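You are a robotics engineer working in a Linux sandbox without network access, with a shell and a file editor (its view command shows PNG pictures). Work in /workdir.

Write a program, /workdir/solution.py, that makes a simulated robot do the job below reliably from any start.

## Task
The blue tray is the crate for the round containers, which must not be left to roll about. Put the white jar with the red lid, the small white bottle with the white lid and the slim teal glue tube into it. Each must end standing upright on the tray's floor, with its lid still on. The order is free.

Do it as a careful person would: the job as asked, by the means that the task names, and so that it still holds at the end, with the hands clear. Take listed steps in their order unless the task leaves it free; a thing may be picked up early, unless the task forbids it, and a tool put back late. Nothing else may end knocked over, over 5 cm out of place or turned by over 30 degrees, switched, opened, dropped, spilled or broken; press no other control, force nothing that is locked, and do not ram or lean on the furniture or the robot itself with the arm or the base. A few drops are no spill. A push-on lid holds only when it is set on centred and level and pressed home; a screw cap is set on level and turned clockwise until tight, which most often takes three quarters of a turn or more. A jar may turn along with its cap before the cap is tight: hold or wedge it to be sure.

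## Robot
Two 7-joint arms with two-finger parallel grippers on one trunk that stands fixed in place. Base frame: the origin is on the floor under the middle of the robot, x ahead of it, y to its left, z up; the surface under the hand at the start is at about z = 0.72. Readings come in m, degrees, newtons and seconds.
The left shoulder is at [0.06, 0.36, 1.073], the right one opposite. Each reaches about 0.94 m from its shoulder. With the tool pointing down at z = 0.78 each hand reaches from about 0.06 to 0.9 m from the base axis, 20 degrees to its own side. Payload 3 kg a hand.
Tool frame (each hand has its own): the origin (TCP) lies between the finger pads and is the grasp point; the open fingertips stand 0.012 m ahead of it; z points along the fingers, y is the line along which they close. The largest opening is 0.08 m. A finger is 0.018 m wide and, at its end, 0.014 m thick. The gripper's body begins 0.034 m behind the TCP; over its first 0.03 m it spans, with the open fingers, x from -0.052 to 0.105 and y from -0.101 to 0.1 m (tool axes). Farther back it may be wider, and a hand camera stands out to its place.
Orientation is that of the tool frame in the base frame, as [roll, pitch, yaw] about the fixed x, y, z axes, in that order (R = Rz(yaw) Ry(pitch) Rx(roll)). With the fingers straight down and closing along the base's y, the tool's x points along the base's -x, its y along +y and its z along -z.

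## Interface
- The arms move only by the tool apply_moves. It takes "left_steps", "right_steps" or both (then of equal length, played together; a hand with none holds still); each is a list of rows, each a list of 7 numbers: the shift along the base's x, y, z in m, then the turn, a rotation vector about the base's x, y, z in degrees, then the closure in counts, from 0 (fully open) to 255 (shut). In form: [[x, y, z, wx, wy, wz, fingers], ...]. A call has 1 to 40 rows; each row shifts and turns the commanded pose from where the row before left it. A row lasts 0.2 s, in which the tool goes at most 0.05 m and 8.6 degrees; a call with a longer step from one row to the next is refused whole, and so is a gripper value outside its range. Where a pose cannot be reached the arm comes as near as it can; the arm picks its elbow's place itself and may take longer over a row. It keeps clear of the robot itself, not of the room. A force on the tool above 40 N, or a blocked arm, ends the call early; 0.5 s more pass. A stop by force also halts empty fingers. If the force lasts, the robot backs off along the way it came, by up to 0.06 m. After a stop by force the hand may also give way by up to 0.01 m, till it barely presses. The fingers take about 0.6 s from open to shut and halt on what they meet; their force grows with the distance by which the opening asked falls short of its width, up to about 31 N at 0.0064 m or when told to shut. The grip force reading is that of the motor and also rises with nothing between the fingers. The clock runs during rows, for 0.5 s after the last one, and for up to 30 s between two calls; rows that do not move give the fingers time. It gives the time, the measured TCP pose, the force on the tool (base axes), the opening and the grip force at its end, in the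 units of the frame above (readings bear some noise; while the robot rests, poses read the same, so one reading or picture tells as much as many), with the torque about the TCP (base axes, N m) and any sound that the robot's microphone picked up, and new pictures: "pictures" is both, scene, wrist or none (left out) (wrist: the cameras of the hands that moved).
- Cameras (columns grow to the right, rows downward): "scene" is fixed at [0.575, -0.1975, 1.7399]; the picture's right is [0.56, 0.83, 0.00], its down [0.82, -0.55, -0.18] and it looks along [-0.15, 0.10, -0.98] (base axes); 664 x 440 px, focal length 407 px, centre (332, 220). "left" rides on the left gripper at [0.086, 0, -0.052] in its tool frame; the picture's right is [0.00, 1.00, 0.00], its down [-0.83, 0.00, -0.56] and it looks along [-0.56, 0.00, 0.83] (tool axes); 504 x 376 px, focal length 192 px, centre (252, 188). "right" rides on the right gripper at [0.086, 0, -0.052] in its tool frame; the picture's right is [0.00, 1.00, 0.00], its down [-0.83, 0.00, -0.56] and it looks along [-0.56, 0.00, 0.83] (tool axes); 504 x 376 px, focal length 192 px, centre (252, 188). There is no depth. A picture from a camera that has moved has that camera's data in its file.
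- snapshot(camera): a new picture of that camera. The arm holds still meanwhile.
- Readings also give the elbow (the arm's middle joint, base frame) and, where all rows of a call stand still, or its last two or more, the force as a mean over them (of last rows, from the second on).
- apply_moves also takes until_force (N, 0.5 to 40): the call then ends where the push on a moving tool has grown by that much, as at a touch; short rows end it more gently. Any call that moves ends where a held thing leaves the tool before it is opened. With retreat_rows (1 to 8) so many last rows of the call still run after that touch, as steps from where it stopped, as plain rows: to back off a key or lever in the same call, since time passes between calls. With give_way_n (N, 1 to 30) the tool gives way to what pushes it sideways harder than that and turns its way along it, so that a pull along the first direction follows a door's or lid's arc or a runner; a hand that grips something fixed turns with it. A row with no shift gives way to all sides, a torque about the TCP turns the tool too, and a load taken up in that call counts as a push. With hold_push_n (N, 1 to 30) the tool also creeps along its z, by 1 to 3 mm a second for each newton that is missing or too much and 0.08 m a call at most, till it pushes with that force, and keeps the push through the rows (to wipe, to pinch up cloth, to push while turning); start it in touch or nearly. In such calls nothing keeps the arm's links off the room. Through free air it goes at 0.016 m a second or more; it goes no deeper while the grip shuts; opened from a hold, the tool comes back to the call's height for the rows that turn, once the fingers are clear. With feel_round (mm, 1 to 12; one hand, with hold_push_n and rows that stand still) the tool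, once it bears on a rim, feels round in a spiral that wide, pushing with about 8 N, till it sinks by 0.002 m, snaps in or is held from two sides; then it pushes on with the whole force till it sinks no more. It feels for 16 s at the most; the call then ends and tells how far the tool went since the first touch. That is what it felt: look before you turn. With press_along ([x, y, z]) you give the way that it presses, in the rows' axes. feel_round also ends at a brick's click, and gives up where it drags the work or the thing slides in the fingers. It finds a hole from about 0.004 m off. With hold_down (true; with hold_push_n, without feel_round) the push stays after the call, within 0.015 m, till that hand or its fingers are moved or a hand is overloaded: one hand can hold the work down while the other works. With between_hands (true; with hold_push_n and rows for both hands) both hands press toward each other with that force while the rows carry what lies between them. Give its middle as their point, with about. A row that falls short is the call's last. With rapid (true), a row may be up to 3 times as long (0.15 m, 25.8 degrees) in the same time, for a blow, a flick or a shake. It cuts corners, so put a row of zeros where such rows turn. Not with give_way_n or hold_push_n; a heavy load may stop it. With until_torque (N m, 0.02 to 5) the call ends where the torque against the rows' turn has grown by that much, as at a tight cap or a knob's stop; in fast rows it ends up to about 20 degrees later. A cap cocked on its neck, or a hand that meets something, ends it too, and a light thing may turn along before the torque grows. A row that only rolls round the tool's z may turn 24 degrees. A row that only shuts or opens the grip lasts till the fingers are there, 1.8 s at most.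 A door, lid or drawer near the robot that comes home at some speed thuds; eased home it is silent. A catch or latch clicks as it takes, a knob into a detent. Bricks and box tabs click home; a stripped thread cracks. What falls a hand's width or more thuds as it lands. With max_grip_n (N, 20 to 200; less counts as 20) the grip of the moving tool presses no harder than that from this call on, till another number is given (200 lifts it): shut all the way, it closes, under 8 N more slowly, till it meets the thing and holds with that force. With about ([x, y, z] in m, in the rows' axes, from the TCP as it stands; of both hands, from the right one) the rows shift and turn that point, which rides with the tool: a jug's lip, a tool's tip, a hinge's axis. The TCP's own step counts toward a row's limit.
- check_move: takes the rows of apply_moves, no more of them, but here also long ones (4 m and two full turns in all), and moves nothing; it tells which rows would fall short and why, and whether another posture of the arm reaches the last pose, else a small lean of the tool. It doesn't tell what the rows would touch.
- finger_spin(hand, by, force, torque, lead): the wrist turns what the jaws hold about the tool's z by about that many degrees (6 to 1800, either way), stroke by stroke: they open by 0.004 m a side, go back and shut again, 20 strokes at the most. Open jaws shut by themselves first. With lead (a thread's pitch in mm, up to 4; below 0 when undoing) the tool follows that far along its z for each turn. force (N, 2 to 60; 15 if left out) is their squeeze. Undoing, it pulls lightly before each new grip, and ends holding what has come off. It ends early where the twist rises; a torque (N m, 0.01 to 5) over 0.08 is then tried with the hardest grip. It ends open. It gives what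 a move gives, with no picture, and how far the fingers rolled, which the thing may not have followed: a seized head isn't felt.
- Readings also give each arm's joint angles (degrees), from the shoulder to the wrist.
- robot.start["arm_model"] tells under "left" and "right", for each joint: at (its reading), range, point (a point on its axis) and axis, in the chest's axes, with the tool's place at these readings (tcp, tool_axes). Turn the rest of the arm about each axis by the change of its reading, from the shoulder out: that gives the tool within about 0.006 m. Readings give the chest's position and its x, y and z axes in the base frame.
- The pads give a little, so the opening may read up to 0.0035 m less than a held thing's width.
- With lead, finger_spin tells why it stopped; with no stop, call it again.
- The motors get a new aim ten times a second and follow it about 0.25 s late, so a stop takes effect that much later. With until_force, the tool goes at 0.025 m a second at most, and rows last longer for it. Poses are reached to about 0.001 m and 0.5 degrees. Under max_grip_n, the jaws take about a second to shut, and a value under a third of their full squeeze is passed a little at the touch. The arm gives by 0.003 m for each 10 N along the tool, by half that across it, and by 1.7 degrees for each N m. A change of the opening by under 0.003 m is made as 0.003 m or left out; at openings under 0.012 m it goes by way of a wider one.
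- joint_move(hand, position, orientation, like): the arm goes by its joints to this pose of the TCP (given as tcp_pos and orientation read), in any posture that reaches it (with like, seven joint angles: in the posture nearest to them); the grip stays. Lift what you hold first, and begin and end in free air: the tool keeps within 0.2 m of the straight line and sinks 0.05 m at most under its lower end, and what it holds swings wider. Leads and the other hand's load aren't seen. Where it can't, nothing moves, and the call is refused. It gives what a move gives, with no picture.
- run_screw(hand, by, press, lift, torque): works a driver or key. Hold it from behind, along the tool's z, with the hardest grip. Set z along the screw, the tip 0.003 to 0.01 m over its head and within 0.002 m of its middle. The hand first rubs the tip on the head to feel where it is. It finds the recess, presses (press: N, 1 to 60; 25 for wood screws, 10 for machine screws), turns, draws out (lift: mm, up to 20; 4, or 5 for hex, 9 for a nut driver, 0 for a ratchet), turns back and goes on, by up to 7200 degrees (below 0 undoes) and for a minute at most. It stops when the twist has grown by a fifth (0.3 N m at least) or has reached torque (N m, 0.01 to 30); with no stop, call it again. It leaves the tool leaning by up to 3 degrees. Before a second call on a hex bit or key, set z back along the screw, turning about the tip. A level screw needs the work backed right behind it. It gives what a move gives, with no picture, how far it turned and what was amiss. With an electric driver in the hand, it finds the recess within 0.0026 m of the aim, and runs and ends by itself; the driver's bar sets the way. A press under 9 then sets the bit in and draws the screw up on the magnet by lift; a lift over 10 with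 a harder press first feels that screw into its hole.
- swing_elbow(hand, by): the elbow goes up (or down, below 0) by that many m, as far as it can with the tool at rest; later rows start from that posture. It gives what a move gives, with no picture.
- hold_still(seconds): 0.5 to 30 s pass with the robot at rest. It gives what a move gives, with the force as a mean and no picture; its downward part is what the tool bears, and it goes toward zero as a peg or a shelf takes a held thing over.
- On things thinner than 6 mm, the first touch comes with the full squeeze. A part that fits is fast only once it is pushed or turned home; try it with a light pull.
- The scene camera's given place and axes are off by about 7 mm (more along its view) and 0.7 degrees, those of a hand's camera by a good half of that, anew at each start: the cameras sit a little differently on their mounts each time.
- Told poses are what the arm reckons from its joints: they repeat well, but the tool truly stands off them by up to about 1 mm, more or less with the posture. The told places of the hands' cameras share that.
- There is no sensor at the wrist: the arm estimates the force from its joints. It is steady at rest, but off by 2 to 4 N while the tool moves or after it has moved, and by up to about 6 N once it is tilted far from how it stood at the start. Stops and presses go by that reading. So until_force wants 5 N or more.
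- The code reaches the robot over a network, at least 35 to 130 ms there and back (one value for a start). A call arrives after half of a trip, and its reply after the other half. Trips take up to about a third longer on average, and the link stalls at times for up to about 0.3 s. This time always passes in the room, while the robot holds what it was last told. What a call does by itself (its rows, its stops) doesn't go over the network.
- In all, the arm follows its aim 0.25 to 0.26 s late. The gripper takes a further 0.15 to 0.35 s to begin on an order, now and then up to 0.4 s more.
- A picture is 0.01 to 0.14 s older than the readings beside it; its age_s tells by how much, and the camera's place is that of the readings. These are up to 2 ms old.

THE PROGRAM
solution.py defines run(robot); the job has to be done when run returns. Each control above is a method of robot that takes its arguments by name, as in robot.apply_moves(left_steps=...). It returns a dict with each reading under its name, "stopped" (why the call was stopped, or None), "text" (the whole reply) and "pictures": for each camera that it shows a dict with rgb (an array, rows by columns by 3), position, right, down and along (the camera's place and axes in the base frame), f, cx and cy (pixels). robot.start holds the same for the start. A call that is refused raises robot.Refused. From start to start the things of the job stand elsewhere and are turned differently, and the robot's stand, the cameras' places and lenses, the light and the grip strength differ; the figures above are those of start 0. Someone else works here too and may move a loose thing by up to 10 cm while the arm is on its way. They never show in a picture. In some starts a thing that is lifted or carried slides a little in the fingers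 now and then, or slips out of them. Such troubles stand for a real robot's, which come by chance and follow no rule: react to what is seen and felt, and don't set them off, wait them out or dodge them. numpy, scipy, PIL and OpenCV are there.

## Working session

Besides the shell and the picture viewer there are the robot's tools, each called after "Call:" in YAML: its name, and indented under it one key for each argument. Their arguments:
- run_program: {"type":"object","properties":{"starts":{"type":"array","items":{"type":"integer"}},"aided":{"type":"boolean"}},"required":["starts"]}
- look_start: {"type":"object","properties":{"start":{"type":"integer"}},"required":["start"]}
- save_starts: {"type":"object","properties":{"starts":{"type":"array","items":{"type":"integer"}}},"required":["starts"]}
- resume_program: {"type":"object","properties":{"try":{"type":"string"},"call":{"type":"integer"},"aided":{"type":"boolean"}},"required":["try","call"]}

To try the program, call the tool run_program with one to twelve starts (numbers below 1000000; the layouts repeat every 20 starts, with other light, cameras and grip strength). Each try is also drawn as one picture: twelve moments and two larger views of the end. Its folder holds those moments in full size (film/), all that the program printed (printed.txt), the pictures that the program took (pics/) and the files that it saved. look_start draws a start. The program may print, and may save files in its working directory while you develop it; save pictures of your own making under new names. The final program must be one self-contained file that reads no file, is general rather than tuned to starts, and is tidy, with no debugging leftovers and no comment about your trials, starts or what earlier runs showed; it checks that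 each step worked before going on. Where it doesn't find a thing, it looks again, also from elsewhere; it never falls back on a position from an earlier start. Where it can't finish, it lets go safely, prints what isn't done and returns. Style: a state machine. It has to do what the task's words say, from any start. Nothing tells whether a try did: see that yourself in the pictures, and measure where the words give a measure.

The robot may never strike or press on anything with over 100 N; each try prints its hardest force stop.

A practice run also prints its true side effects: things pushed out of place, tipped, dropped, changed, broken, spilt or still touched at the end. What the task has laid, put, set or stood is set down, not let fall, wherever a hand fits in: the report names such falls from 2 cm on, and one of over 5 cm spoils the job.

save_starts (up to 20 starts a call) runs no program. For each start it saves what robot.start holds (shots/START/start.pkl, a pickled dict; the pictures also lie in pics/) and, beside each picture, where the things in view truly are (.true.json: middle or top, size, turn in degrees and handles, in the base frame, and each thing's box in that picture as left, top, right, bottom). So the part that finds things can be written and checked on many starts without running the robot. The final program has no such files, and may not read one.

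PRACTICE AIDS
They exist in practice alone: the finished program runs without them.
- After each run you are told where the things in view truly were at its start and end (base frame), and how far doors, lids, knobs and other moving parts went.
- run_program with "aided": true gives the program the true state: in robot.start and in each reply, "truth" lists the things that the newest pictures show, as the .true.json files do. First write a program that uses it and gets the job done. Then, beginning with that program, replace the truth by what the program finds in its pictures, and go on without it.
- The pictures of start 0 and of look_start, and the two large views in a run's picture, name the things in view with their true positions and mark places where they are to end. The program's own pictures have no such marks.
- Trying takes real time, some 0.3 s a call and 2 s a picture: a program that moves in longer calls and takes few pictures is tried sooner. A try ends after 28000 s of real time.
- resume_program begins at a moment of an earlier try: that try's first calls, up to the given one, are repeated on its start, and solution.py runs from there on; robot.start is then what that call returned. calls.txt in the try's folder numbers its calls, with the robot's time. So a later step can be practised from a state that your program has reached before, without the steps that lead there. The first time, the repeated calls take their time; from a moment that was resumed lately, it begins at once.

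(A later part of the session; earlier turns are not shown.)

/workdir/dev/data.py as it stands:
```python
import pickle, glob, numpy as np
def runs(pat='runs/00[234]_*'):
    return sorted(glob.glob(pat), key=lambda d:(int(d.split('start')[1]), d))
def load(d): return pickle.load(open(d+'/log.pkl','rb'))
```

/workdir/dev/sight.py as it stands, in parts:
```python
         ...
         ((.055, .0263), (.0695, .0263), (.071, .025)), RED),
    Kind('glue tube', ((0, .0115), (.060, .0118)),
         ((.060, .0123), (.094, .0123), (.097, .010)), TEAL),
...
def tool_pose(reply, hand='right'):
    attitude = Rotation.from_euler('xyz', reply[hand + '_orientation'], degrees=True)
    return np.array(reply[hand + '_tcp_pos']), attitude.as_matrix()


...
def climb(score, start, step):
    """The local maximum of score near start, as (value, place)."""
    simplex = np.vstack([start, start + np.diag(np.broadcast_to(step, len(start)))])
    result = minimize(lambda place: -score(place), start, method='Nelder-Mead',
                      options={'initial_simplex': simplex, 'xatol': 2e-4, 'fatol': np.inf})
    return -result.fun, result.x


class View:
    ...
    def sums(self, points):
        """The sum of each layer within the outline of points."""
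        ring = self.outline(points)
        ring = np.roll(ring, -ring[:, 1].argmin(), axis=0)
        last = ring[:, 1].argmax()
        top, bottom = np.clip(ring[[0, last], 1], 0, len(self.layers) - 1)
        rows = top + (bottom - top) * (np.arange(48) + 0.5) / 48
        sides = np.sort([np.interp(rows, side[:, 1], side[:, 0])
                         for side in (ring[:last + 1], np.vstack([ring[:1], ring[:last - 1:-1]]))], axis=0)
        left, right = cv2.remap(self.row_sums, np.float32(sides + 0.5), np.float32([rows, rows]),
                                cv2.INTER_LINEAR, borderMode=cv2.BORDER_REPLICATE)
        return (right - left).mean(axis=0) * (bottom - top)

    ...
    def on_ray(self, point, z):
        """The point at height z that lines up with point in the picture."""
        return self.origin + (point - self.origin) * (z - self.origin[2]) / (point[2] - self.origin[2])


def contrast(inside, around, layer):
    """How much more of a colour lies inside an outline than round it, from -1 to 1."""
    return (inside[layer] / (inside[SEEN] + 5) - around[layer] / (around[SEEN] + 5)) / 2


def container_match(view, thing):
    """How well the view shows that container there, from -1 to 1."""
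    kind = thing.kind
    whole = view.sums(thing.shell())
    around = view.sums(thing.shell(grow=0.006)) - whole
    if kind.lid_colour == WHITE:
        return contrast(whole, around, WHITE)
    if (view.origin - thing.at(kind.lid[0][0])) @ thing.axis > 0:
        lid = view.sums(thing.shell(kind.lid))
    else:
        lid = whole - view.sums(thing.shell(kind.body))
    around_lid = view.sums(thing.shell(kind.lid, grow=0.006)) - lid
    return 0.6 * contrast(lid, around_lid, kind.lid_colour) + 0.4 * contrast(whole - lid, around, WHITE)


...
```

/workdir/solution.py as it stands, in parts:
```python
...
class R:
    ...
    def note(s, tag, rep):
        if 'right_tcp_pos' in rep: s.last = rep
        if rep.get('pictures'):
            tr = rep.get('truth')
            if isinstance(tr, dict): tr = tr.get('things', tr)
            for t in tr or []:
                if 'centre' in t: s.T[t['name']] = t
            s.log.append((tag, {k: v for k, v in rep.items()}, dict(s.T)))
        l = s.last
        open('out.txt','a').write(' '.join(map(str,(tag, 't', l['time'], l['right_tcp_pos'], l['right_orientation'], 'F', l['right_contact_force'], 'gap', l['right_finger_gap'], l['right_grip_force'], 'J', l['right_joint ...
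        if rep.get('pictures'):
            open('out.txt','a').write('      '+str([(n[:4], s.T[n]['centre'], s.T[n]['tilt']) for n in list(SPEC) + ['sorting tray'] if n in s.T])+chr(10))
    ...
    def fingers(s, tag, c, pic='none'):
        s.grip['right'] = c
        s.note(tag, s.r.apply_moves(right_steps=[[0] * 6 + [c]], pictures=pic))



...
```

View /workdir/dev/a.png

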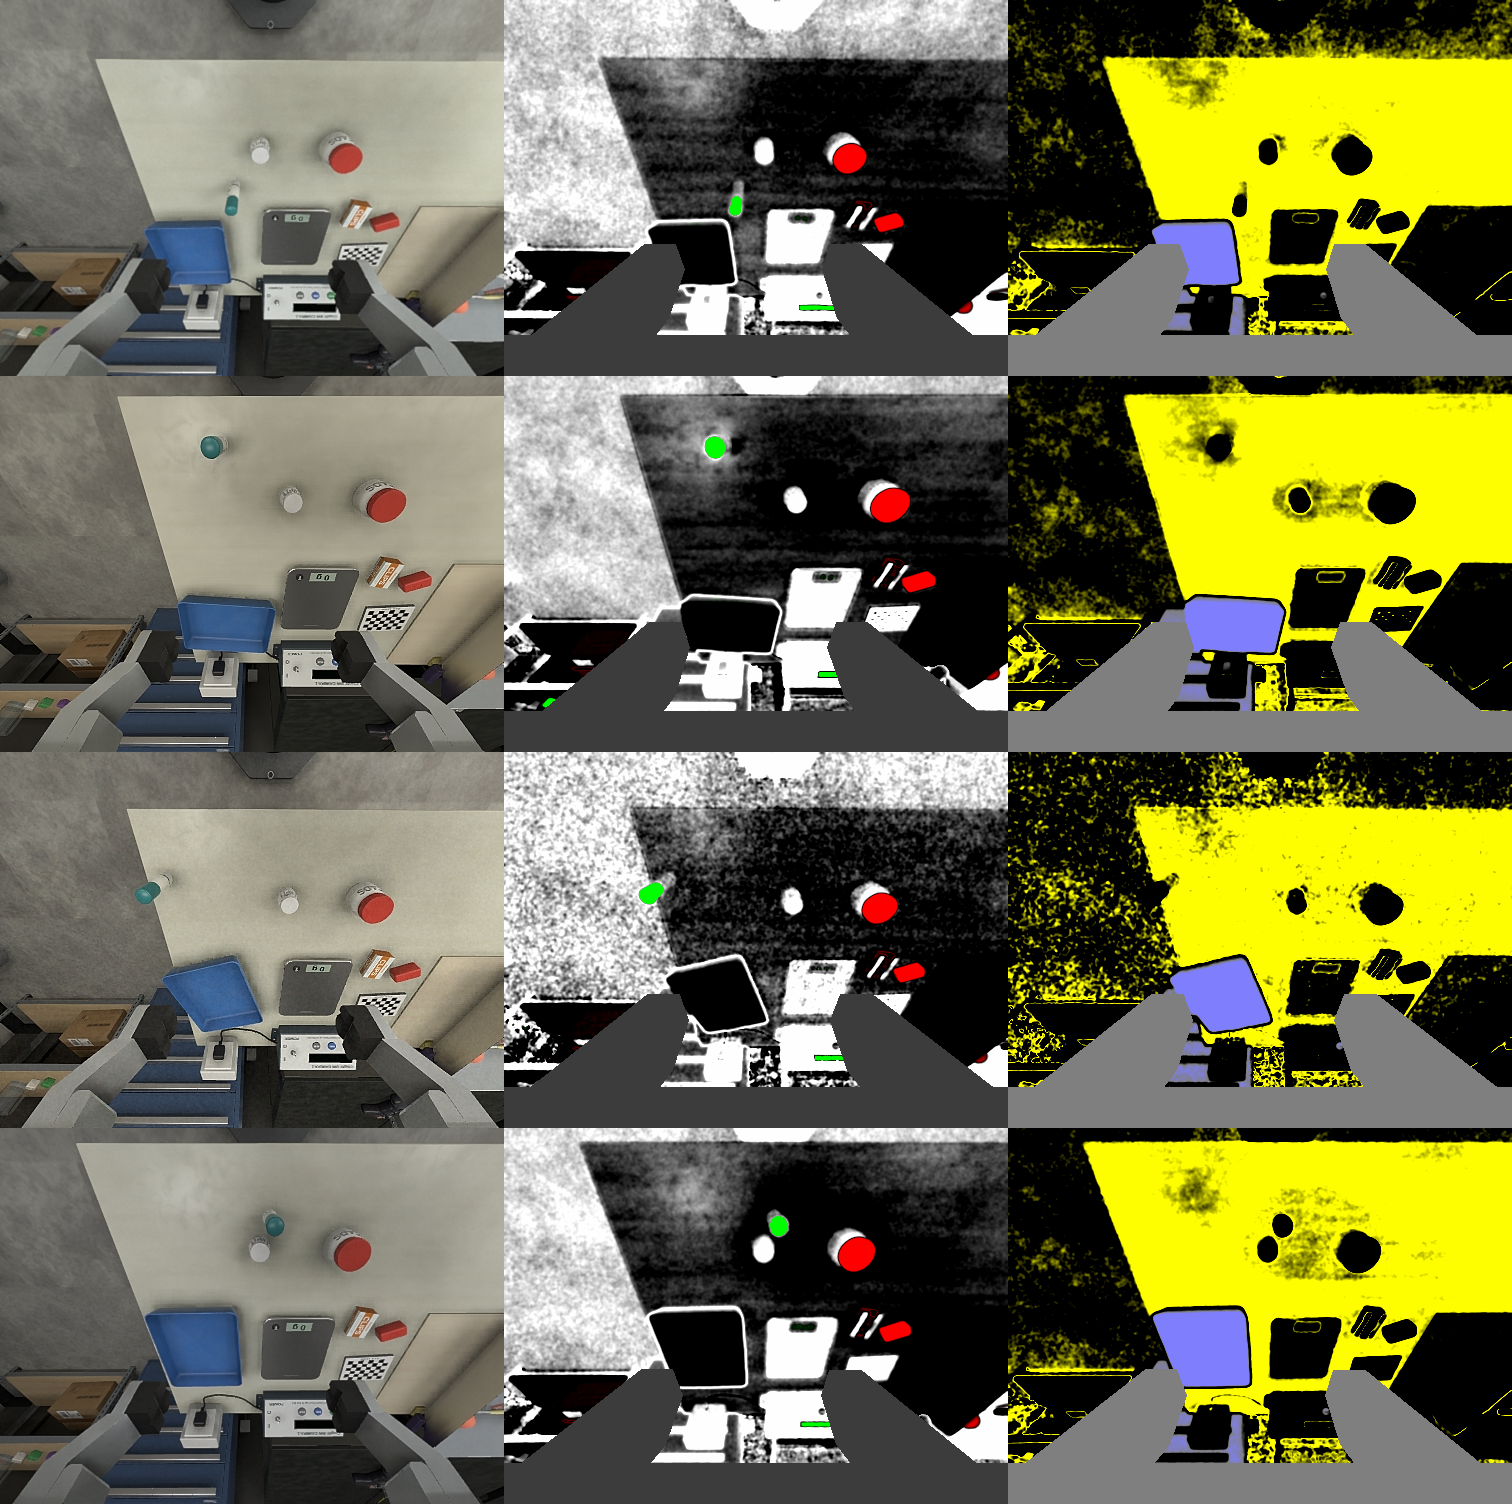

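```bash
cd /workdir; cat > dev/t3.py <<'E'
import sys; sys.path.insert(0,'dev')
from data import *
from sight import *
E=pickle.load(open('dev/camtruth.pkl','rb'))
def marks(replies):
    pic=replies[0]['pictures']['right']
    grey=np.max([r['pictures']['right']['rgb'].max(axis=2) for r in replies],axis=0).astype(np.float32)
    grey=cv2.resize(cv2.GaussianBlur(grey,(0,0),0.7),None,fx=4,fy=4)
    out=[]
    for side in (-1,1):
        u,v=int((252+side*92)*4),272*4
        w=grey[v-140:v+140,u-140:u+140]
        lo,hi=np.percentile(w,[5,75])
        k=cv2.morphologyEx((w<lo+.35*(hi-lo)).astype(np.uint8),cv2.MORPH_OPEN,np.ones((17,17),np.uint8))
        n,l,st,c=cv2.connectedComponentsWithStats(k); i=1+st[1:,4].argmax()
        x,y,ww,h,a=st[i]
        out.append([(u-140+x+(ww if side<0 else 0))/4,(v-140+y)/4,a/16])
    return np.array(out)
X=[];Y=[]
for d in runs():
    log=load(d)
    reps=[rep for tag,rep,T in log if tag.startswith(('hover','high'))]
    m=marks(reps); m2=marks(reps[:2]); pic=reps[0]['pictures']['right']
    tcp,M=tool_pose(reps[0]); o=M.T@(pic['position']-tcp); A=M.T@np.column_stack([pic['right'],pic['down'],pic['along']])
    A2=A@Rotation.from_rotvec(E[d][3:]).as_matrix()
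    rays=np.c_[(m[:,:2]-[252,188])/pic['f'],[1,1]]@A2.T
    half=reps[0]['right_finger_gap']/2
    k=2*half/(rays[1,1]-rays[0,1]); mid=o+E[d][:3]+k*rays.mean(0)
    print(d[-7:],m.ravel(),np.abs(m-m2)[:,:2].max(),pic['f'],np.round(o,4),np.round(mid*1000,1)); Y.append(mid)
print(np.mean(Y,0),np.std(Y,0))
E
python3 dev/t3.py
```

```text
_start0 [ 187.75    247.25   1148.75    329.5     247.     1650.8125] 0.5 192.1 [ 0.0868 -0.0005 -0.0527] [ 4.6  0.4 11.7]
_start1 [ 187.      245.75   1253.6875  335.      245.25   1572.6875] 0.75 192.1 [ 0.0866  0.001  -0.0522] [ 6.4  0.4 12.1]
_start2 [ 164.75    249.25   1677.9375  322.25    249.5    1778.875 ] 0.75 192.1 [ 0.0862  0.001  -0.0527] [ 4.4  0.5 11.5]
_start3 [ 170.25    259.75   1576.625   328.75    260.5    1619.3125] 0.75 192.1 [ 0.0874 -0.0002 -0.0522] [6.5 0.1 7.9]
_start4 [ 175.75    249.     1652.5625  336.25    249.     1861.9375] 0.25 192.1 [ 0.0872 -0.0003 -0.0523] [ 5.1  0.6 12.5]
_start5 [ 178.75    255.     1558.4375  331.5     255.25   1818.25  ] 0.0 192.1 [ 0.0866 -0.0009 -0.0527] [ 5.8 -0.3 11.1]
_start6 [ 176.75    253.75   1717.0625  336.25    254.     1860.375 ] 1.0 192.1 [ 0.087  -0.0004 -0.0527] [ 5.5 -0.  10. ]
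_start7 [ 181.25    249.5    1417.875   332.75    249.75   1802.5625] 1.25 192.1 [ 0.0867  0.0004 -0.0522] [ 2.4  0.4 12.8]
_start8 [ 170.      253.75   1704.3125  326.5     252.75   1841.6875] 0.5 192.1 [ 0.0863  0.0002 -0.0523] [5.2 0.4 9.3]
_start9 [ 181.75    244.25   1250.5625  325.25    244.     1817.5   ] 0.75 192.1 [ 0.0861 -0.001  -0.0527] [ 3.1  0.2 13.3]
start10 [ 176.      244.25   1382.375   321.75    243.5    1398.4375] 0.0 192.1 [ 0.0864 -0.0007 -0.0524] [ 2.6  0.3 14.6]
start11 [ 182.     248.5   1126.625  319.     248.25  1121.75 ] 1.25 192.1 [ 0.0855 -0.0001 -0.0525] [-0.5  0.5 19.3]
start12 [ 178.75    249.5    1222.3125  321.      249.5    1752.8125] 1.25 192.1 [ 0.0863 -0.0011 -0.0525] [ 3.2  0.  13.8]
start13 [ 173.75    245.75   1625.1875  331.5     246.75   1797.125 ] 0.0 192.1 [ 0.0859 -0.0004 -0.0526] [ 3.3  0.1 13. ]
start14 [ 178.75    244.5    1361.5625  329.      244.25   1590.4375] 1.0 192.1 [ 0.0857  0.0004 -0.0528] [ 4.1  0.6 12. ]
start15 [ 177.75    245.     1426.25    326.25    244.75   1786.6875] 0.0 192.1 [ 0.0872  0.0001 -0.0525] [ 2.8 -0.8 14.1]
start16 [ 172.75   254.    1614.25   327.25   253.    1798.375] 6.25 192.1 [ 0.0857 -0.0005 -0.0524] [ 1.8 -0.3 14.7]
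start17 [ 171.     248.25  1672.625  330.     249.5   1801.875] 0.5 192.1 [ 0.0873  0.0003 -0.0526] [ 7.1 -0.2 11. ]
start18 [ 174.25    243.25   1322.5625  320.      245.25   1298.5625] 0.25 192.1 [ 0.0858  0.0005 -0.0528] [ 4.1  0.2 13.4]
start19 [ 178.     248.75  1200.75   321.75   249.25  1670.375] 0.75 192.1 [ 0.0867 -0.0006 -0.0525] [ 3.8  0.1 12.3]
[0.00406474 0.00015596 0.01251281] [0.00177413 0.00033992 0.00230441]
```

```bash
cd /workdir; cat > dev/main.py <<'E'
"""Stands the jar, the glue tube and the small bottle upright in the blue tray.

The right arm does the work. Its hand camera finds the things by fitting their outlines to the
colours in the pictures, and a state machine (Job) moves one container at a time.
"""
import itertools
from collections import Counter
from dataclasses import dataclass
from enum import Enum, auto

import cv2
import numpy as np
from scipy.optimize import differential_evolution, minimize
from scipy.spatial.transform import Rotation

UP = np.array([0.0, 0.0, 1.0])
CIRCLE = np.array([[np.cos(a), np.sin(a)] for a in np.arange(24) * np.pi / 12])
CORNERS = np.array([[1, 1], [-1, 1], [-1, -1], [1, -1]])

BENCH_Z = 0.72
FLOOR_Z, RIM_Z = BENCH_Z + 0.004, BENCH_Z + 0.040
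TRAY_FLOOR, TRAY_RIM = np.array([0.089, 0.114]), np.array([0.100, 0.125])    # half sizes

SHOULDER, REACH = np.array([0.06, -0.36]), 0.795    # in plan, with the fingers pointing down
WRIST_RANGE = np.radians(100)                       # either way from the arm's bearing
FULL_OPENING = 0.08
PAD_MARK = np.array([0.0035, 0.0, 0.013])           # midway between the pads' tips, in tool axes
TRAVEL_Z = BENCH_Z + 0.17
LEFT_REST, RIGHT_REST = (0.33, 0.50, 1.08), (0.40, -0.30, 1.05)
LOOKOUTS = ((0.38, -0.16, 1.03), (0.38, 0.02, 1.03), (0.46, 0.16, 0.98), (0.54, 0.04, 0.98),
            (0.52, -0.14, 0.98), (0.44, -0.28, 0.98), (0.30, -0.20, 1.00), (0.28, -0.04, 1.00),
            (0.32, 0.14, 1.00))

WHITE, RED, TEAL, BLUE, BENCH, SEEN = range(6)      # the layers of a View
FOUND = 0.55                                        # the least match that counts as a sighting
LEAST_ROOM = 0.003                                  # the least clearance that a move may have
MOST_TRIES, MOST_SURVEYS = 8, 25


# ---------------------------------------------------------------- the things

@dataclass(frozen=True)
class Kind:
    """A container: its body and its lid as (height, radius) rings above its foot."""
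    name: str
    body: tuple
    lid: tuple
    lid_colour: int
    lid_weight: float    # the lid's share in recognising it

    @property
    def radius(self):
        return max(radius for _, radius in self.body + self.lid)

    @property
    def height(self):
        return self.lid[-1][0]

    @property
    def grip(self):
        """The height of the deepest grip that keeps the palm off the lid."""
        return self.height - 0.027

    @property
    def release_opening(self):
        return 2 * self.radius + 0.014


KINDS = (
    Kind('jar', ((0, .027), (.004, .030), (.046, .030), (.055, .026)),
         ((.055, .0263), (.0695, .0263), (.071, .025)), RED, 0.5),
    Kind('glue tube', ((0, .0115), (.060, .0118)),
         ((.060, .0123), (.094, .0123), (.097, .010)), TEAL, 0.8),
    Kind('bottle', ((0, .016), (.003, .0185), (.030, .0185), (.037, .0155)),
         ((.037, .016), (.053, .0155)), WHITE, 0.0),
)


def direction(angle):
    return np.array([np.cos(angle), np.sin(angle), 0.0])


def turned(points, angle):
    """The plan of points in the axes of a frame that is turned by angle."""
    x, y = points[..., 0], points[..., 1]
    return np.stack([x * np.cos(angle) + y * np.sin(angle),
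                     y * np.cos(angle) - x * np.sin(angle)], axis=-1)


def at_height(points, z):
    plan = np.asarray(points, float)[..., :2]
    return np.concatenate([plan, np.full_like(plan[..., :1], z)], axis=-1)


def plan_distance(a, b):
    return np.linalg.norm(a[..., :2] - b[..., :2], axis=-1)


@dataclass
class Container:
    kind: Kind
    foot: np.ndarray
    axis: np.ndarray

    @property
    def upright(self):
        return self.axis[2] > 0.95

    @property
    def middle(self):
        return self.at(self.kind.height / 2)

    def at(self, height):
        return self.foot + height * self.axis

    def shell(self, part=None, grow=0.0):
        """Points on the surface of a part (by default of the whole), grown all round."""
        rings = np.array(part or self.kind.body + self.kind.lid, float)
        rings[:, 0] += grow * np.sign(rings[:, 0] - rings[:, 0].mean())
        rings[:, 1] += grow
        x, y, z = self.axis
        across = np.array([[1 - x * x / (1 + z), -x * y / (1 + z), -x],
                           [-x * y / (1 + z), 1 - y * y / (1 + z), -y]])
        points = rings[:, :1, None] * self.axis + rings[:, 1:, None] * (CIRCLE @ across)
        return self.foot + points.reshape(-1, 3)

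    def balls(self):
        """Centres and radius of a row of balls that stands in for it as an obstacle."""
        kind = self.kind
        heights = np.linspace(kind.radius / 2, kind.height - kind.radius / 2, 5)
        return self.foot[..., None, :] + heights[:, None] * self.axis, kind.radius


@dataclass
class Tray:
    centre: np.ndarray
    yaw: float

    def room(self, points):
        """How far the points lie inside the edge of its floor."""
        return np.min(TRAY_FLOOR - np.abs(turned(points[..., :2] - self.centre, self.yaw)), axis=-1)

    def holds(self, thing):
        return thing.upright and self.room(thing.foot) > thing.kind.radius - 0.008

    def place(self, local, z):
        return at_height(turned(local, -self.yaw) + self.centre, z)

    def shell(self, grow=0.0):
        rounded = CIRCLE[::2] * (0.012 + grow)
        return np.vstack([self.place((CORNERS[:, None] * (half - 0.012) + rounded).reshape(-1, 2), z)
                          for half, z in ((TRAY_RIM, RIM_Z), (TRAY_FLOOR + 0.002, BENCH_Z))])

    def balls(self):
        """Centres and radius of a ring of balls that stands in for its rim."""
        corners = CORNERS * (TRAY_RIM - 0.002)
        sides = np.linspace(corners, np.roll(corners, 1, axis=0), 12, endpoint=False)
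        return self.place(sides.reshape(-1, 2), RIM_Z - 0.004), 0.005


@dataclass
class Bench:
    """The near right corner of the bench, whose two edges bound the work."""
    corner: np.ndarray
    yaw: float

    def room(self, points):
        """How far the points lie inside those edges."""
        return np.min(turned(points[..., :2] - self.corner, self.yaw), axis=-1)


# ---------------------------------------------------------------- seeing

def tool_pose(reply, hand='right'):
    turn = Rotation.from_euler('xyz', reply[hand + '_orientation'], degrees=True)
    return np.array(reply[hand + '_tcp_pos']), turn.as_matrix()


def chroma(rgb):
    """The log ratios of red and of blue to green, which shading leaves alone."""
    level = np.log(cv2.GaussianBlur(rgb.astype(np.float32), (0, 0), 1.0) + 4)
    return level[..., [0, 2]] - level[..., [1]]


class View:
    """A picture of the right hand's camera as layers of evidence for colours, from -1 to 1."""

    def __init__(self, reply, bench_tint=0.0, mount_error=np.zeros(3)):
        picture = reply['pictures']['right']
        self.rgb = picture['rgb']
        self.tcp, self.tool = tool_pose(reply)
        self.gap = reply['right_finger_gap']
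        self.origin = np.array(picture['position']) + self.tool @ mount_error
        self.axes = np.column_stack([picture['right'], picture['down'], picture['along']])
        self.f, self.centre = picture['f'], np.array([picture['cx'], picture['cy']]) - 0.5

        r, b = np.moveaxis(chroma(self.rgb) - bench_tint, 2, 0)
        white = np.minimum.reduce([(b - .02) / .025, (.3 - b) / .1, (.2 - np.abs(r + .03)) / .1])
        red = np.minimum((r - .4) / .2, (b + .35) / .1)
        teal = np.minimum((-r - .24) / .12, (.3 - b) / .08)
        blue = np.minimum((b - .3) / .1, (-r - .15) / .1)
        bare = np.minimum((.025 - np.abs(b)) / .01, (.06 - np.abs(r)) / .02)
        bench = np.maximum(bare, np.minimum(blue, 0))    # the tray says nothing of what is under it
        self.layers = np.float32(np.clip(np.dstack([white, red, teal, blue, bench, np.ones_like(r)]), -1, 1))

        self.layers[int(self.centre[1] + 0.77 * self.f):] = 0    # the palm
        for side in (-1, 1):
            finger = [(x, side * (self.gap / 2 + y), z) for x in (-.011, .011)
                      for y, z in ((0, .013), (.016, .013), (0, -.012), (.012, -.036), (.042, -.036))]
            self.hide(self.tcp + finger @ self.tool.T)

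    def project(self, points):
        local = (points - self.origin) @ self.axes
        return np.float32(local[..., :2] / np.maximum(local[..., 2:], 0.01) * self.f + self.centre)

    def on_ray(self, point, z):
        """The point at height z that lines up with point in the picture."""
        return self.origin + (point - self.origin) * (z - self.origin[2]) / (point[2] - self.origin[2])

    def outline(self, points):
        return cv2.convexHull(self.project(points))[:, 0]

    def hide(self, points):
        """Discards the evidence within the outline of something that is accounted for."""
        mask = np.zeros(self.layers.shape[:2], np.uint8)
        cv2.fillConvexPoly(mask, np.int32(np.round(self.outline(points))), 1)
        self.layers[mask > 0] = 0
        self.row_sums = np.cumsum(np.pad(self.layers, ((0, 0), (1, 0), (0, 0))), axis=1)

    def sums(self, points):
        """The sum of each layer within the outline of points."""
        ring = self.outline(points)
        ring = np.roll(ring, -ring[:, 1].argmin(), axis=0)
        last = ring[:, 1].argmax()
        top, bottom = np.clip(ring[[0, last], 1], 0, len(self.layers) - 1)
        rows = top + (bottom - top) * (np.arange(48) + 0.5) / 48
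        sides = ring[:last + 1], np.vstack([ring[:1], ring[:last - 1:-1]])
        columns = np.sort([np.interp(rows, side[:, 1], side[:, 0]) for side in sides], axis=0)
        left, right = cv2.remap(self.row_sums, np.float32(columns + 0.5), np.float32([rows, rows]),
                                cv2.INTER_LINEAR, borderMode=cv2.BORDER_REPLICATE)
        return (right - left).mean(axis=0) * (bottom - top)

    def share_seen(self, points):
        return self.sums(points)[SEEN] / max(cv2.contourArea(self.outline(points)), 1)

    def patches(self, layer, radius, z, bench):
        """The places at height z over the bench that best show a patch of that colour and size."""
        cell = 0.005
        grid = at_height(np.dstack(np.meshgrid(np.arange(0.1, 1.0, cell), np.arange(-0.6, 0.6, cell))), z)
        plan = cv2.remap(self.layers[..., layer] + self.layers[..., SEEN], self.project(grid), None,
                         cv2.INTER_LINEAR)
        inner, outer = (cv2.GaussianBlur(plan, (0, 0), k * radius / cell) for k in (0.6, 1.6))
        patch = inner - outer
        peak = (patch == cv2.dilate(patch, np.ones((5, 5)))) & (patch > 0.1) & (bench.room(grid) > -0.08)
        return grid[peak][np.argsort(-patch[peak])[:10]]


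def find_mount_error(views):
    """How far the camera sits off its told place, in tool axes, from where it sees the open pads."""
    view, zoom, reach = views[0], 4, 35
    bright = np.float32(np.max([each.rgb.max(axis=2) for each in views], axis=0))
    bright = cv2.GaussianBlur(bright, (0, 0), 0.7)
    rays = []
    for side in (-1, 1):
        pad = view.tcp + view.tool @ (0, side * (view.gap / 2 + 0.005), 0)
        u, v = np.int32(view.project(pad)) - reach
        window = cv2.resize(bright[v:v + 2 * reach, u:u + 2 * reach], None, fx=zoom, fy=zoom)
        black, behind = np.percentile(window, [5, 75])
        dark = cv2.morphologyEx(np.uint8(window < 0.65 * black + 0.35 * behind), cv2.MORPH_OPEN,
                                np.ones((4 * zoom + 1,) * 2))
        blobs = cv2.connectedComponentsWithStats(dark)[2][1:]
        if not len(blobs):
            return None
        left, top, width, _, _ = blobs[blobs[:, 4].argmax()] / zoom
        tip = np.array([u + left + (width if side < 0 else 0), v + top]) - 0.5
        rays.append(view.tool.T @ view.axes @ np.append((tip - view.centre) / view.f, 1))
    span = rays[1] - rays[0]
    to_mark = np.mean(rays, axis=0) * view.gap / span[1]
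    error = PAD_MARK - to_mark - view.tool.T @ (view.origin - view.tcp)
    return error if np.linalg.norm(error) < 0.022 and abs(span[0]) < 0.015 else None


def climb(score, start, step):
    """The local maximum of score near start, as (value, place)."""
    simplex = np.vstack([start, start + step * np.eye(len(start))])
    result = minimize(lambda place: -score(place), start, method='Nelder-Mead',
                      options={'initial_simplex': simplex, 'xatol': 2e-4, 'fatol': np.inf})
    return -result.fun, result.x


def best_of(fits):
    return max(fits, key=lambda fit: fit[0], default=(-1, None))


def contrast(inside, around, layer):
    """How much more of a colour lies inside an outline than round it, from -1 to 1."""
    return (inside[layer] / (inside[SEEN] + 5) - around[layer] / (around[SEEN] + 5)) / 2


def container_match(view, thing):
    """How well the view shows that container there, from -1 to 1."""
    kind = thing.kind
    whole = view.sums(thing.shell())
    around = view.sums(thing.shell(grow=0.006)) - whole
    match = contrast(whole, around, WHITE)
    if kind.lid_weight:
        lid_in_front = (view.origin - thing.at(kind.lid[0][0])) @ thing.axis > 0
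        lid = view.sums(thing.shell(kind.lid)) if lid_in_front else whole - view.sums(thing.shell(kind.body))
        around_lid = view.sums(thing.shell(kind.lid, grow=0.006)) - lid
        match = kind.lid_weight * contrast(lid, around_lid, kind.lid_colour) \
            + (1 - kind.lid_weight) * contrast(whole - lid, around, WHITE)
    return match * min(1, view.share_seen(thing.shell()) / 0.6)


def find_container(views, kind, bench, tray):
    """The place, standing or lying, where all the views best show that kind: (match, container)."""
    def resting(place):
        z = FLOOR_Z if tray.room(place) > 0 else BENCH_Z
        if len(place) == 2:
            return Container(kind, at_height(place, z), UP)
        axis = direction(place[2] / kind.height)
        return Container(kind, at_height(place, z + kind.radius) - axis * kind.height / 2, axis)

    def score(place):
        return np.mean([container_match(view, resting(place)) for view in views])

    mark = (kind.lid[0][0] * bool(kind.lid_weight) + kind.height) / 2    # height of its colour patch
    standing, lying = [], []
    for patch in views[-1].patches(kind.lid_colour, kind.radius, BENCH_Z + mark, bench):
        standing.append(patch[:2])
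        for heading in np.arange(8) * np.pi / 4:
            middle = views[-1].on_ray(patch, BENCH_Z + kind.radius) - direction(heading) * (mark - kind.height / 2)
            lying.append(at_height(middle, heading * kind.height))
    fits = [climb(score, place, 0.005) for places, count in ((standing, 2), (lying, 3))
            for place in sorted(places, key=score, reverse=True)[:count]]
    return best_of((match, resting(place)) for match, place in fits if bench.room(place) > -0.03)


def find_between_fingers(view, kind, expected):
    """The container near where it is expected, free to slide and pivot on the pads: (match, container)."""
    def shifted(place):
        pivot = Rotation.from_rotvec(view.tool[:, 1] * place[2] / 0.1).as_matrix()
        foot = expected.foot + place[0] * view.tool[:, 0] - place[1] * expected.axis
        return Container(kind, view.tcp + pivot @ (foot - view.tcp), pivot @ expected.axis)

    def score(place):
        return container_match(view, shifted(place)) - 30 * place[2] ** 2

    match, place = best_of(climb(score, np.array([0, slide, 0]), 0.005) for slide in (0, 0.015, 0.03))
    return match, shifted(place)


def tray_match(view, tray):
    inside = view.sums(tray.shell())
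    around = view.sums(tray.shell(grow=0.015)) - inside
    return contrast(inside, around, BLUE) * min(1, view.share_seen(tray.shell()) / 0.3)


def find_tray(views, bench):
    """The place where all the views best show the tray: (match, tray)."""
    def tray_at(place):
        return Tray(place[:2], place[2] / 0.1)

    def score(place):
        return np.mean([tray_match(view, tray_at(place)) for view in views])

    fits = [climb(score, at_height(patch, yaw * 0.1), 0.02)
            for patch in views[-1].patches(BLUE, 0.08, RIM_Z, bench)[:2] for yaw in np.arange(4) * np.pi / 4]
    return best_of((match, tray_at(place)) for match, place in fits if bench.room(place) > 0)


def find_bench(views):
    """The corner that takes in most of the bench's colour and least else."""
    def score(place):
        near, right, skew = place
        plan = [(near, right), (0.65, right + skew * (0.65 - near) / 0.3),
                (0.65, 0.2), (near - skew * (0.2 - right) / 0.3, 0.2)]
        return sum(view.sums(at_height(plan, BENCH_Z))[BENCH] for view in views)

    place = np.array([0.35, -0.15, 0.0])
    for step in (-0.05, 0.01):
        _, place = climb(score, place, step)
    return Bench(place[:2], np.arctan(place[2] / 0.3))


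# ---------------------------------------------------------------- planning

@dataclass
class Pose:
    """A pose of the tool. At yaw 0 its camera is nearest the robot; tilt raises the camera."""
    tcp: np.ndarray
    yaw: float = 0.0
    tilt: float = 0.0

    @staticmethod
    def of(tcp, tool):
        return Pose(tcp, np.arctan2(-tool[0, 1], tool[1, 1]), np.arctan2(tool[2, 0], -tool[2, 2]))

    @property
    def tool(self):
        return Rotation.from_euler('yz', [self.tilt, self.yaw]).as_matrix() * (-1, 1, -1)

    def at_height(self, z):
        return Pose(at_height(self.tcp, z), self.yaw, self.tilt)

    def shifted(self, shift):
        return Pose(self.tcp + shift, self.yaw, self.tilt)


def bearing(points):
    """The direction from the shoulder to the points, which is the wrist's easiest yaw."""
    return np.arctan2(points[..., 1] - SHOULDER[1], points[..., 0] - SHOULDER[0])


def hand_room(pose, opening, obstacle):
    """The hand's clearance from an obstacle. The pose may hold arrays of places and yaws."""
    centres, radius = obstacle.balls()
    offset = centres - pose.tcp[..., None, :]
    ahead, y = np.moveaxis(turned(offset, np.asarray(pose.yaw)[..., None]), -1, 0)
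    x = offset[..., 2] * np.sin(pose.tilt) - ahead * np.cos(pose.tilt)
    z = -offset[..., 2] * np.cos(pose.tilt) - ahead * np.sin(pose.tilt)
    boxes = ((-.010, .010, opening / 2 + .016, -.005, .012),    # x range, half width and z range of
             (-.012, .012, opening / 2 + .028, -.020, -.005),   # fingertips, fingers, links and palm
             (-.014, .014, opening / 2 + .044, -.034, -.020),
             (-.052, .105, .101, -.250, -.034))
    distances = [np.sqrt((x - np.clip(x, x0, x1)) ** 2 + (y - np.clip(y, -half, half)) ** 2
                         + (z - np.clip(z, z0, z1)) ** 2).min(axis=-1) for x0, x1, half, z0, z1 in boxes]
    return np.min(distances, axis=0) - radius


def risk(rooms):
    """A cost that grows steeply as any of the clearances shrinks."""
    return sum(np.exp(np.minimum(-room / 0.008, 30)) for room in rooms)


def plan_grasp(thing, obstacles):
    """The grasp of a standing container with most room for the hand: (cost, room, pose)."""
    twists = np.linspace(-WRIST_RANGE, WRIST_RANGE, 21)
    poses = Pose(thing.at(thing.kind.grip), bearing(thing.foot) + twists)
    rooms = [hand_room(poses, FULL_OPENING, obstacle) for obstacle in obstacles]
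    costs = risk(rooms) + 0.03 * poses.yaw ** 2
    best = costs.argmin()
    return costs[best], np.min(rooms, axis=0)[best], Pose(poses.tcp, poses.yaw[best])


def spot_rooms(thing, yaw, tray, bench, others):
    """The clearances that matter in standing a container in the tray with the hand at that yaw."""
    kind = thing.kind
    pose = Pose(thing.at(kind.grip), yaw)
    far_side = np.sort(tray.place(CORNERS * TRAY_RIM, RIM_Z)[:, 0])[2:].mean()
    palm_front = thing.foot[..., 0] + 0.052 * np.abs(np.cos(yaw)) + 0.101 * np.abs(np.sin(yaw))
    rooms = [tray.room(thing.foot) - kind.radius,
             bench.room(thing.foot) - 0.005,    # an overhanging tray must not be pressed on
             REACH + 0.01 - plan_distance(thing.foot, SHOULDER),
             far_side + 0.02 - palm_front]      # what stands beyond the tray is not mapped
    rooms += [hand_room(pose, kind.release_opening, obstacle) for obstacle in [tray] + others]
    rooms += [plan_distance(other.balls()[0], thing.foot[..., None, :]).min(axis=-1)
              - kind.radius - other.kind.radius for other in others]
    return rooms


def plan_spots(kinds, tray, bench, others):
    """Spots for standing the kinds in the tray in that order: (cost, room, first foot, first yaw)."""
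    def spots(values):
        for kind, (u, v, twist) in zip(kinds, np.split(values, len(kinds))):
            foot = tray.place(np.stack([u, v], axis=-1) * (TRAY_FLOOR - kind.radius), FLOOR_Z)
            yield Container(kind, foot, UP), bearing(foot) + twist * WRIST_RANGE

    def rooms(values):
        standing = list(others)
        for thing, yaw in spots(values):
            yield from spot_rooms(thing, yaw, tray, bench, standing)
            standing.append(thing)

    def cost(values):
        return risk(rooms(values)) + sum(0.03 * yaw ** 2 for _, yaw in spots(values))

    result = differential_evolution(cost, [(-1, 1)] * 3 * len(kinds), maxiter=120, tol=0.02, seed=0,
                                    polish=False, updating='deferred', vectorized=True)
    first, yaw = next(spots(result.x))
    return result.fun, min(rooms(result.x)), first.foot, yaw


# ---------------------------------------------------------------- moving

class Interrupted(Exception):
    """A move did not end as it should."""


class Arm:
    """The right arm, moved along straight lines."""

    def __init__(self, robot):
        self.robot, self.reply, self.closure = robot, robot.start, 0

    @property
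    def pose(self):
        return Pose.of(*tool_pose(self.reply))

    @property
    def gap(self):
        return self.reply['right_finger_gap']

    def rows(self, target, step, hand='right'):
        tcp, tool = tool_pose(self.reply, hand)
        start = Pose.of(tcp, tool)
        turn = np.array([target.yaw - start.yaw, target.tilt - start.tilt])
        count = int(max(np.linalg.norm(target.tcp - tcp) / step, np.linalg.norm(turn) / np.radians(7))) + 1
        rows = []
        for share in np.arange(1, count + 1) / count:
            before, tool = tool, Pose(tcp, *((start.yaw, start.tilt) + share * turn)).tool
            twist = Rotation.from_matrix(tool @ before.T).as_rotvec(degrees=True)
            rows.append([*map(float, (target.tcp - tcp) / count), *map(float, twist), self.closure])
        return rows

    def play(self, rows, **options):
        """Plays the rows and tells why they were stopped, if they were."""
        for first in range(0, len(rows), 40):
            self.reply = self.robot.apply_moves(right_steps=rows[first:first + 40], **options)
            if self.reply['stopped']:
                return self.reply['stopped']
        return None

    def park_left(self):
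        self.reply = self.robot.apply_moves(left_steps=self.rows(Pose(np.array(LEFT_REST)), 0.04, 'left'))

    def move(self, target, step=0.04, within=0.004):
        """Goes to the target through free air, and corrects once if it ends farther off than within."""
        for _ in range(2):
            stopped = self.play(self.rows(target, step))
            if stopped:
                raise Interrupted(stopped)
            miss = np.linalg.norm(self.pose.tcp - target.tcp)
            if miss < within:
                return
        if miss > 2 * within + 0.002:
            raise Interrupted('the arm fell short')

    def rise(self, z=TRAVEL_Z, step=0.025):
        if self.pose.tcp[2] < z - 0.005:
            self.move(self.pose.at_height(z), step, within=0.01)

    def feel(self, target, step):
        """Creeps to the target and tells whether something stopped it on the way."""
        return bool(self.play(self.rows(target, step), until_force=6))

    def set_opening(self, opening):
        self.closure = int(round(255 * (1 - opening / FULL_OPENING)))
        self.play([[0.0] * 6 + [self.closure]] * 2)

    def picture(self):
        self.play([[0.0] * 6 + [self.closure]], pictures='wrist')
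        return self.reply


# ---------------------------------------------------------------- the job

class State(Enum):
    PREPARE = auto()
    SURVEY = auto()
    PLAN = auto()
    APPROACH = auto()
    GRASP = auto()
    LIFT = auto()
    CARRY = auto()
    SET_DOWN = auto()
    RELEASE = auto()
    RECOVER = auto()
    FINISH = auto()
    ENDED = auto()


class Job:
    """The state machine: each state is the method of that name, which returns the next state."""

    def __init__(self, robot):
        self.robot, self.arm = robot, Arm(robot)
        self.bench_tint, self.mount_error = 0.0, np.zeros(3)
        self.bench = self.tray = None
        self.things = {}           # where each kind was last seen
        self.kind = None           # the kind being moved
        self.later = ()            # the kinds that are to follow it
        self.grasp_pose = None
        self.spot = self.spot_yaw = None
        self.hold = None           # the held container, in tool axes
        self.counts = Counter()

    def run(self):
        state = State.PREPARE
        while state is not State.ENDED:
            try:
                state = getattr(self, state.name.lower())()
            except (Interrupted, self.robot.Refused) as trouble:
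                print(f'{state.name.lower()} was interrupted: {trouble}')
                self.counts['troubles'] += 1
                state = State.RECOVER if self.counts['troubles'] < 20 else State.ENDED

    # ---- what the states share

    def look(self, pose=None):
        if pose:
            self.arm.move(pose, within=0.02)
        return View(self.arm.picture(), self.bench_tint, self.mount_error)

    def others(self):
        return [thing for kind, thing in self.things.items() if kind is not self.kind]

    def waiting(self):
        return [kind for kind in KINDS if kind not in self.things or not self.tray.holds(self.things[kind])]

    def identify(self, views, matches, kinds=KINDS):
        """Notes each thing that the views show better than its entry in matches."""
        for kind in kinds:
            match, thing = find_container(views, kind, self.bench, self.tray)
            if match > matches.get(kind, FOUND):
                matches[kind], self.things[kind] = match, thing
            if kind in matches:
                for view in views:
                    view.hide(self.things[kind].shell(grow=0.002))
        match, tray = find_tray(views, self.bench)
        if match > matches.get('tray', FOUND):
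            matches['tray'], self.tray = match, tray
        return matches

    def held(self):
        """The held container in the base frame."""
        tcp, tool = tool_pose(self.arm.reply)
        return Container(self.kind, tcp + tool @ self.hold.foot, tool @ self.hold.axis)

    def note_hold(self, thing):
        tcp, tool = tool_pose(self.arm.reply)
        self.hold = Container(self.kind, tool.T @ (thing.foot - tcp), tool.T @ thing.axis)

    def gripping(self):
        return self.arm.closure == 255 and self.arm.gap > self.kind.radius

    def check_hold(self):
        """Measures how the container sits in the fingers now, and gives the view of the rest."""
        view = self.look()
        if not self.gripping():
            raise Interrupted(f'the {self.kind.name} has left the fingers')
        match, thing = find_between_fingers(view, self.kind, self.held())
        if match > 0.3:
            self.note_hold(thing)
        view.hide(self.held().shell(grow=0.003))
        return view

    def pose_for(self, foot, yaw):
        """The pose that has the held container upright with its foot there."""
        pose = Pose(np.zeros(3), yaw, np.arctan2(self.hold.axis[0], -self.hold.axis[2]))
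        return pose.shifted(foot - pose.tool @ self.hold.foot)

    def carrying_height(self):
        """A height for the held foot that clears the rim and all that stands near the way."""
        way = np.linspace(self.held().foot, self.spot, 50)
        tops = [other.shell()[:, 2].max() for other in self.others()
                if plan_distance(way, other.middle).min() < self.kind.radius + other.kind.radius + 0.045]
        return max([RIM_Z] + tops) + 0.035

    # ---- the states

    def prepare(self):
        """Clears the left arm away, calibrates the hand camera and finds the bench and the tray."""
        self.arm.park_left()
        views = []
        for y in (0.08, -0.04, 0.02, -0.10):
            views.append(self.look(Pose(np.array([0.44, y, 1.0]), 0.0, np.radians(30))))
            error = find_mount_error(views) if len(views) > 1 else None
            if error is not None:
                self.mount_error = error
                break
        under_hand = at_height(np.dstack(np.meshgrid(np.linspace(0.38, 0.52, 30), np.linspace(-0.18, 0.18, 60))), BENCH_Z)
        samples = [cv2.remap(chroma(view.rgb), view.project(under_hand), None, cv2.INTER_LINEAR) for view in views]
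        self.bench_tint = np.median(samples, axis=(0, 1, 2))
        for place in LOOKOUTS:
            view = self.look(Pose(np.array(place)))
            self.bench = self.bench or find_bench([view])
            match, tray = find_tray([view], self.bench)
            if match > FOUND:
                self.tray = tray
                return State.SURVEY
        print('The blue tray was not found.')
        return State.FINISH

    def survey(self):
        """Finds everything afresh, from pairs of views: over the tray first, then over the bench."""
        self.counts['surveys'] += 1
        self.kind, self.things = None, {}
        self.arm.rise()
        outward = self.tray.centre - (0.04, 0) - SHOULDER
        middle = SHOULDER + outward * min(1, 0.69 / np.linalg.norm(outward))
        places = [at_height(middle + (0, side), BENCH_Z + 0.24) for side in (0.05, -0.05)] + list(LOOKOUTS)
        matches, views = {}, []
        for count, place in enumerate(places, 1):
            views = views[-1:] + [self.look(Pose(np.array(place)))]
            if count > 1:
                self.identify(views, matches)
            if 'tray' in matches and not self.waiting():
                return State.FINISH
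            if count >= 4 and len(matches) > len(KINDS):
                break
        return State.PLAN if 'tray' in matches and self.counts['surveys'] < MOST_SURVEYS else State.FINISH

    def plan(self):
        """Chooses the order and the spots that leave the hand most room."""
        kinds = [kind for kind in self.waiting() if kind in self.things and self.things[kind].upright
                 and self.counts[kind] < MOST_TRIES]
        staying = [thing for kind, thing in self.things.items() if kind not in kinds]
        plans = []
        for order in itertools.permutations(kinds) if kinds else ():
            grasps = [plan_grasp(self.things[kind], [self.tray] + staying + [self.things[k] for k in order[i + 1:]])
                      for i, kind in enumerate(order)]
            cost, room, spot, yaw = plan_spots(order, self.tray, self.bench, staying)
            if min(room, grasps[0][1]) > LEAST_ROOM:
                plans.append((-cost - sum(grasp[0] for grasp in grasps), (order, grasps[0][2], spot, yaw)))
        if not plans:
            return State.FINISH
        order, self.grasp_pose, self.spot, self.spot_yaw = best_of(plans)[1]
        self.kind, self.later = order[0], order[1:]
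        self.counts[self.kind] += 1
        return State.APPROACH

    def approach(self):
        """Comes over the container and makes sure from two heights that all is as planned."""
        kind, planned = self.kind, self.grasp_pose
        views = [self.look(planned.at_height(TRAVEL_Z + 0.02))]
        match, thing = find_container(views, kind, self.bench, self.tray)
        if match < FOUND or plan_distance(thing.middle, self.things[kind].middle) > 0.03:
            return State.SURVEY
        views.append(self.look(planned.at_height(planned.tcp[2] + 0.065)))
        tray = self.tray
        matches, self.tray = self.identify(views, {}), tray
        thing = self.things[kind]
        self.grasp_pose = Pose(thing.at(kind.grip), planned.yaw)
        room = min(hand_room(self.grasp_pose, FULL_OPENING, other) for other in self.others() + [self.tray])
        as_planned = kind in matches and thing.upright and plan_distance(thing.foot, planned.tcp) < 0.02
        return State.GRASP if as_planned and room > 0 else State.SURVEY

    def grasp(self):
        """Feels its way down round the container, looks once more, and shuts the fingers."""
        kind, pose = self.kind, self.grasp_pose
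        self.arm.move(pose.at_height(self.arm.pose.tcp[2]), within=0.0015)
        if self.arm.feel(pose, 0.005):
            raise Interrupted('the fingers met something on the way down')
        view = self.look()
        thing = self.things[kind]
        match, shift = climb(lambda d: container_match(view, Container(kind, thing.foot + at_height(d, 0), UP)),
                             np.zeros(2), 0.004)
        if match < 0.4 or np.linalg.norm(shift) > 0.01:
            raise Interrupted(f'the {kind.name} is not between the fingers')
        thing.foot = thing.foot + at_height(shift, 0)
        if plan_distance(thing.foot, self.arm.pose.tcp) > 0.002:
            self.arm.move(Pose(thing.at(kind.grip), pose.yaw))
        self.arm.set_opening(0)
        self.note_hold(thing)
        self.hold.foot[1] = 0
        if abs(self.arm.gap - 2 * kind.radius) > 0.006:
            self.arm.set_opening(FULL_OPENING)
            raise Interrupted(f'the grip is not as wide as the {kind.name}')
        return State.LIFT

    def lift(self):
        """Lifts the container to carrying height, making up for any slide in the fingers."""
        for _ in range(3):
            self.arm.move(self.arm.pose.shifted(UP * (self.carrying_height() - self.held().foot[2])), 0.02)
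            self.check_hold()
            if self.held().foot[2] > self.carrying_height() - 0.006:
                break
        return State.CARRY

    def carry(self):
        """Brings it over its spot, and chooses the spot anew if the tray is not as it was."""
        self.arm.move(self.pose_for(at_height(self.spot, self.carrying_height()), self.spot_yaw), 0.03)
        view = self.check_hold()
        return State.SET_DOWN

    def set_down(self):
        """Lowers it till it touches, which has to be at the height of the tray's floor."""
        self.arm.move(self.pose_for(self.spot, self.spot_yaw).at_height(self.arm.pose.tcp[2]), within=0.0015)
        if not self.arm.feel(self.pose_for(self.spot + 0.008 * UP, self.spot_yaw), 0.005):
            if not self.arm.feel(self.pose_for(self.spot - 0.035 * UP, self.spot_yaw), 0.002):
                raise Interrupted('nothing was felt under the container')
        self.check_hold()
        if abs(self.held().foot[2] - self.spot[2]) > 0.008:
            raise Interrupted('the container touched down at the wrong height')
        return State.RELEASE

    def release(self):
        self.arm.set_opening(self.kind.release_opening)
        self.hold = None
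        self.arm.move(self.arm.pose.shifted(0.045 * UP), 0.01)
        self.arm.rise()
        self.arm.set_opening(FULL_OPENING)
        return State.SURVEY

    def recover(self):
        if self.hold and self.gripping():
            return State.LIFT
        self.hold = None
        self.arm.rise()
        self.arm.set_opening(FULL_OPENING)
        return State.SURVEY if self.tray else State.PREPARE

    def finish(self):
        self.arm.rise(RIGHT_REST[2] - 0.1)
        self.arm.move(Pose(np.array(RIGHT_REST)), within=0.02)
        undone = self.waiting() if self.tray else KINDS
        for kind in undone:
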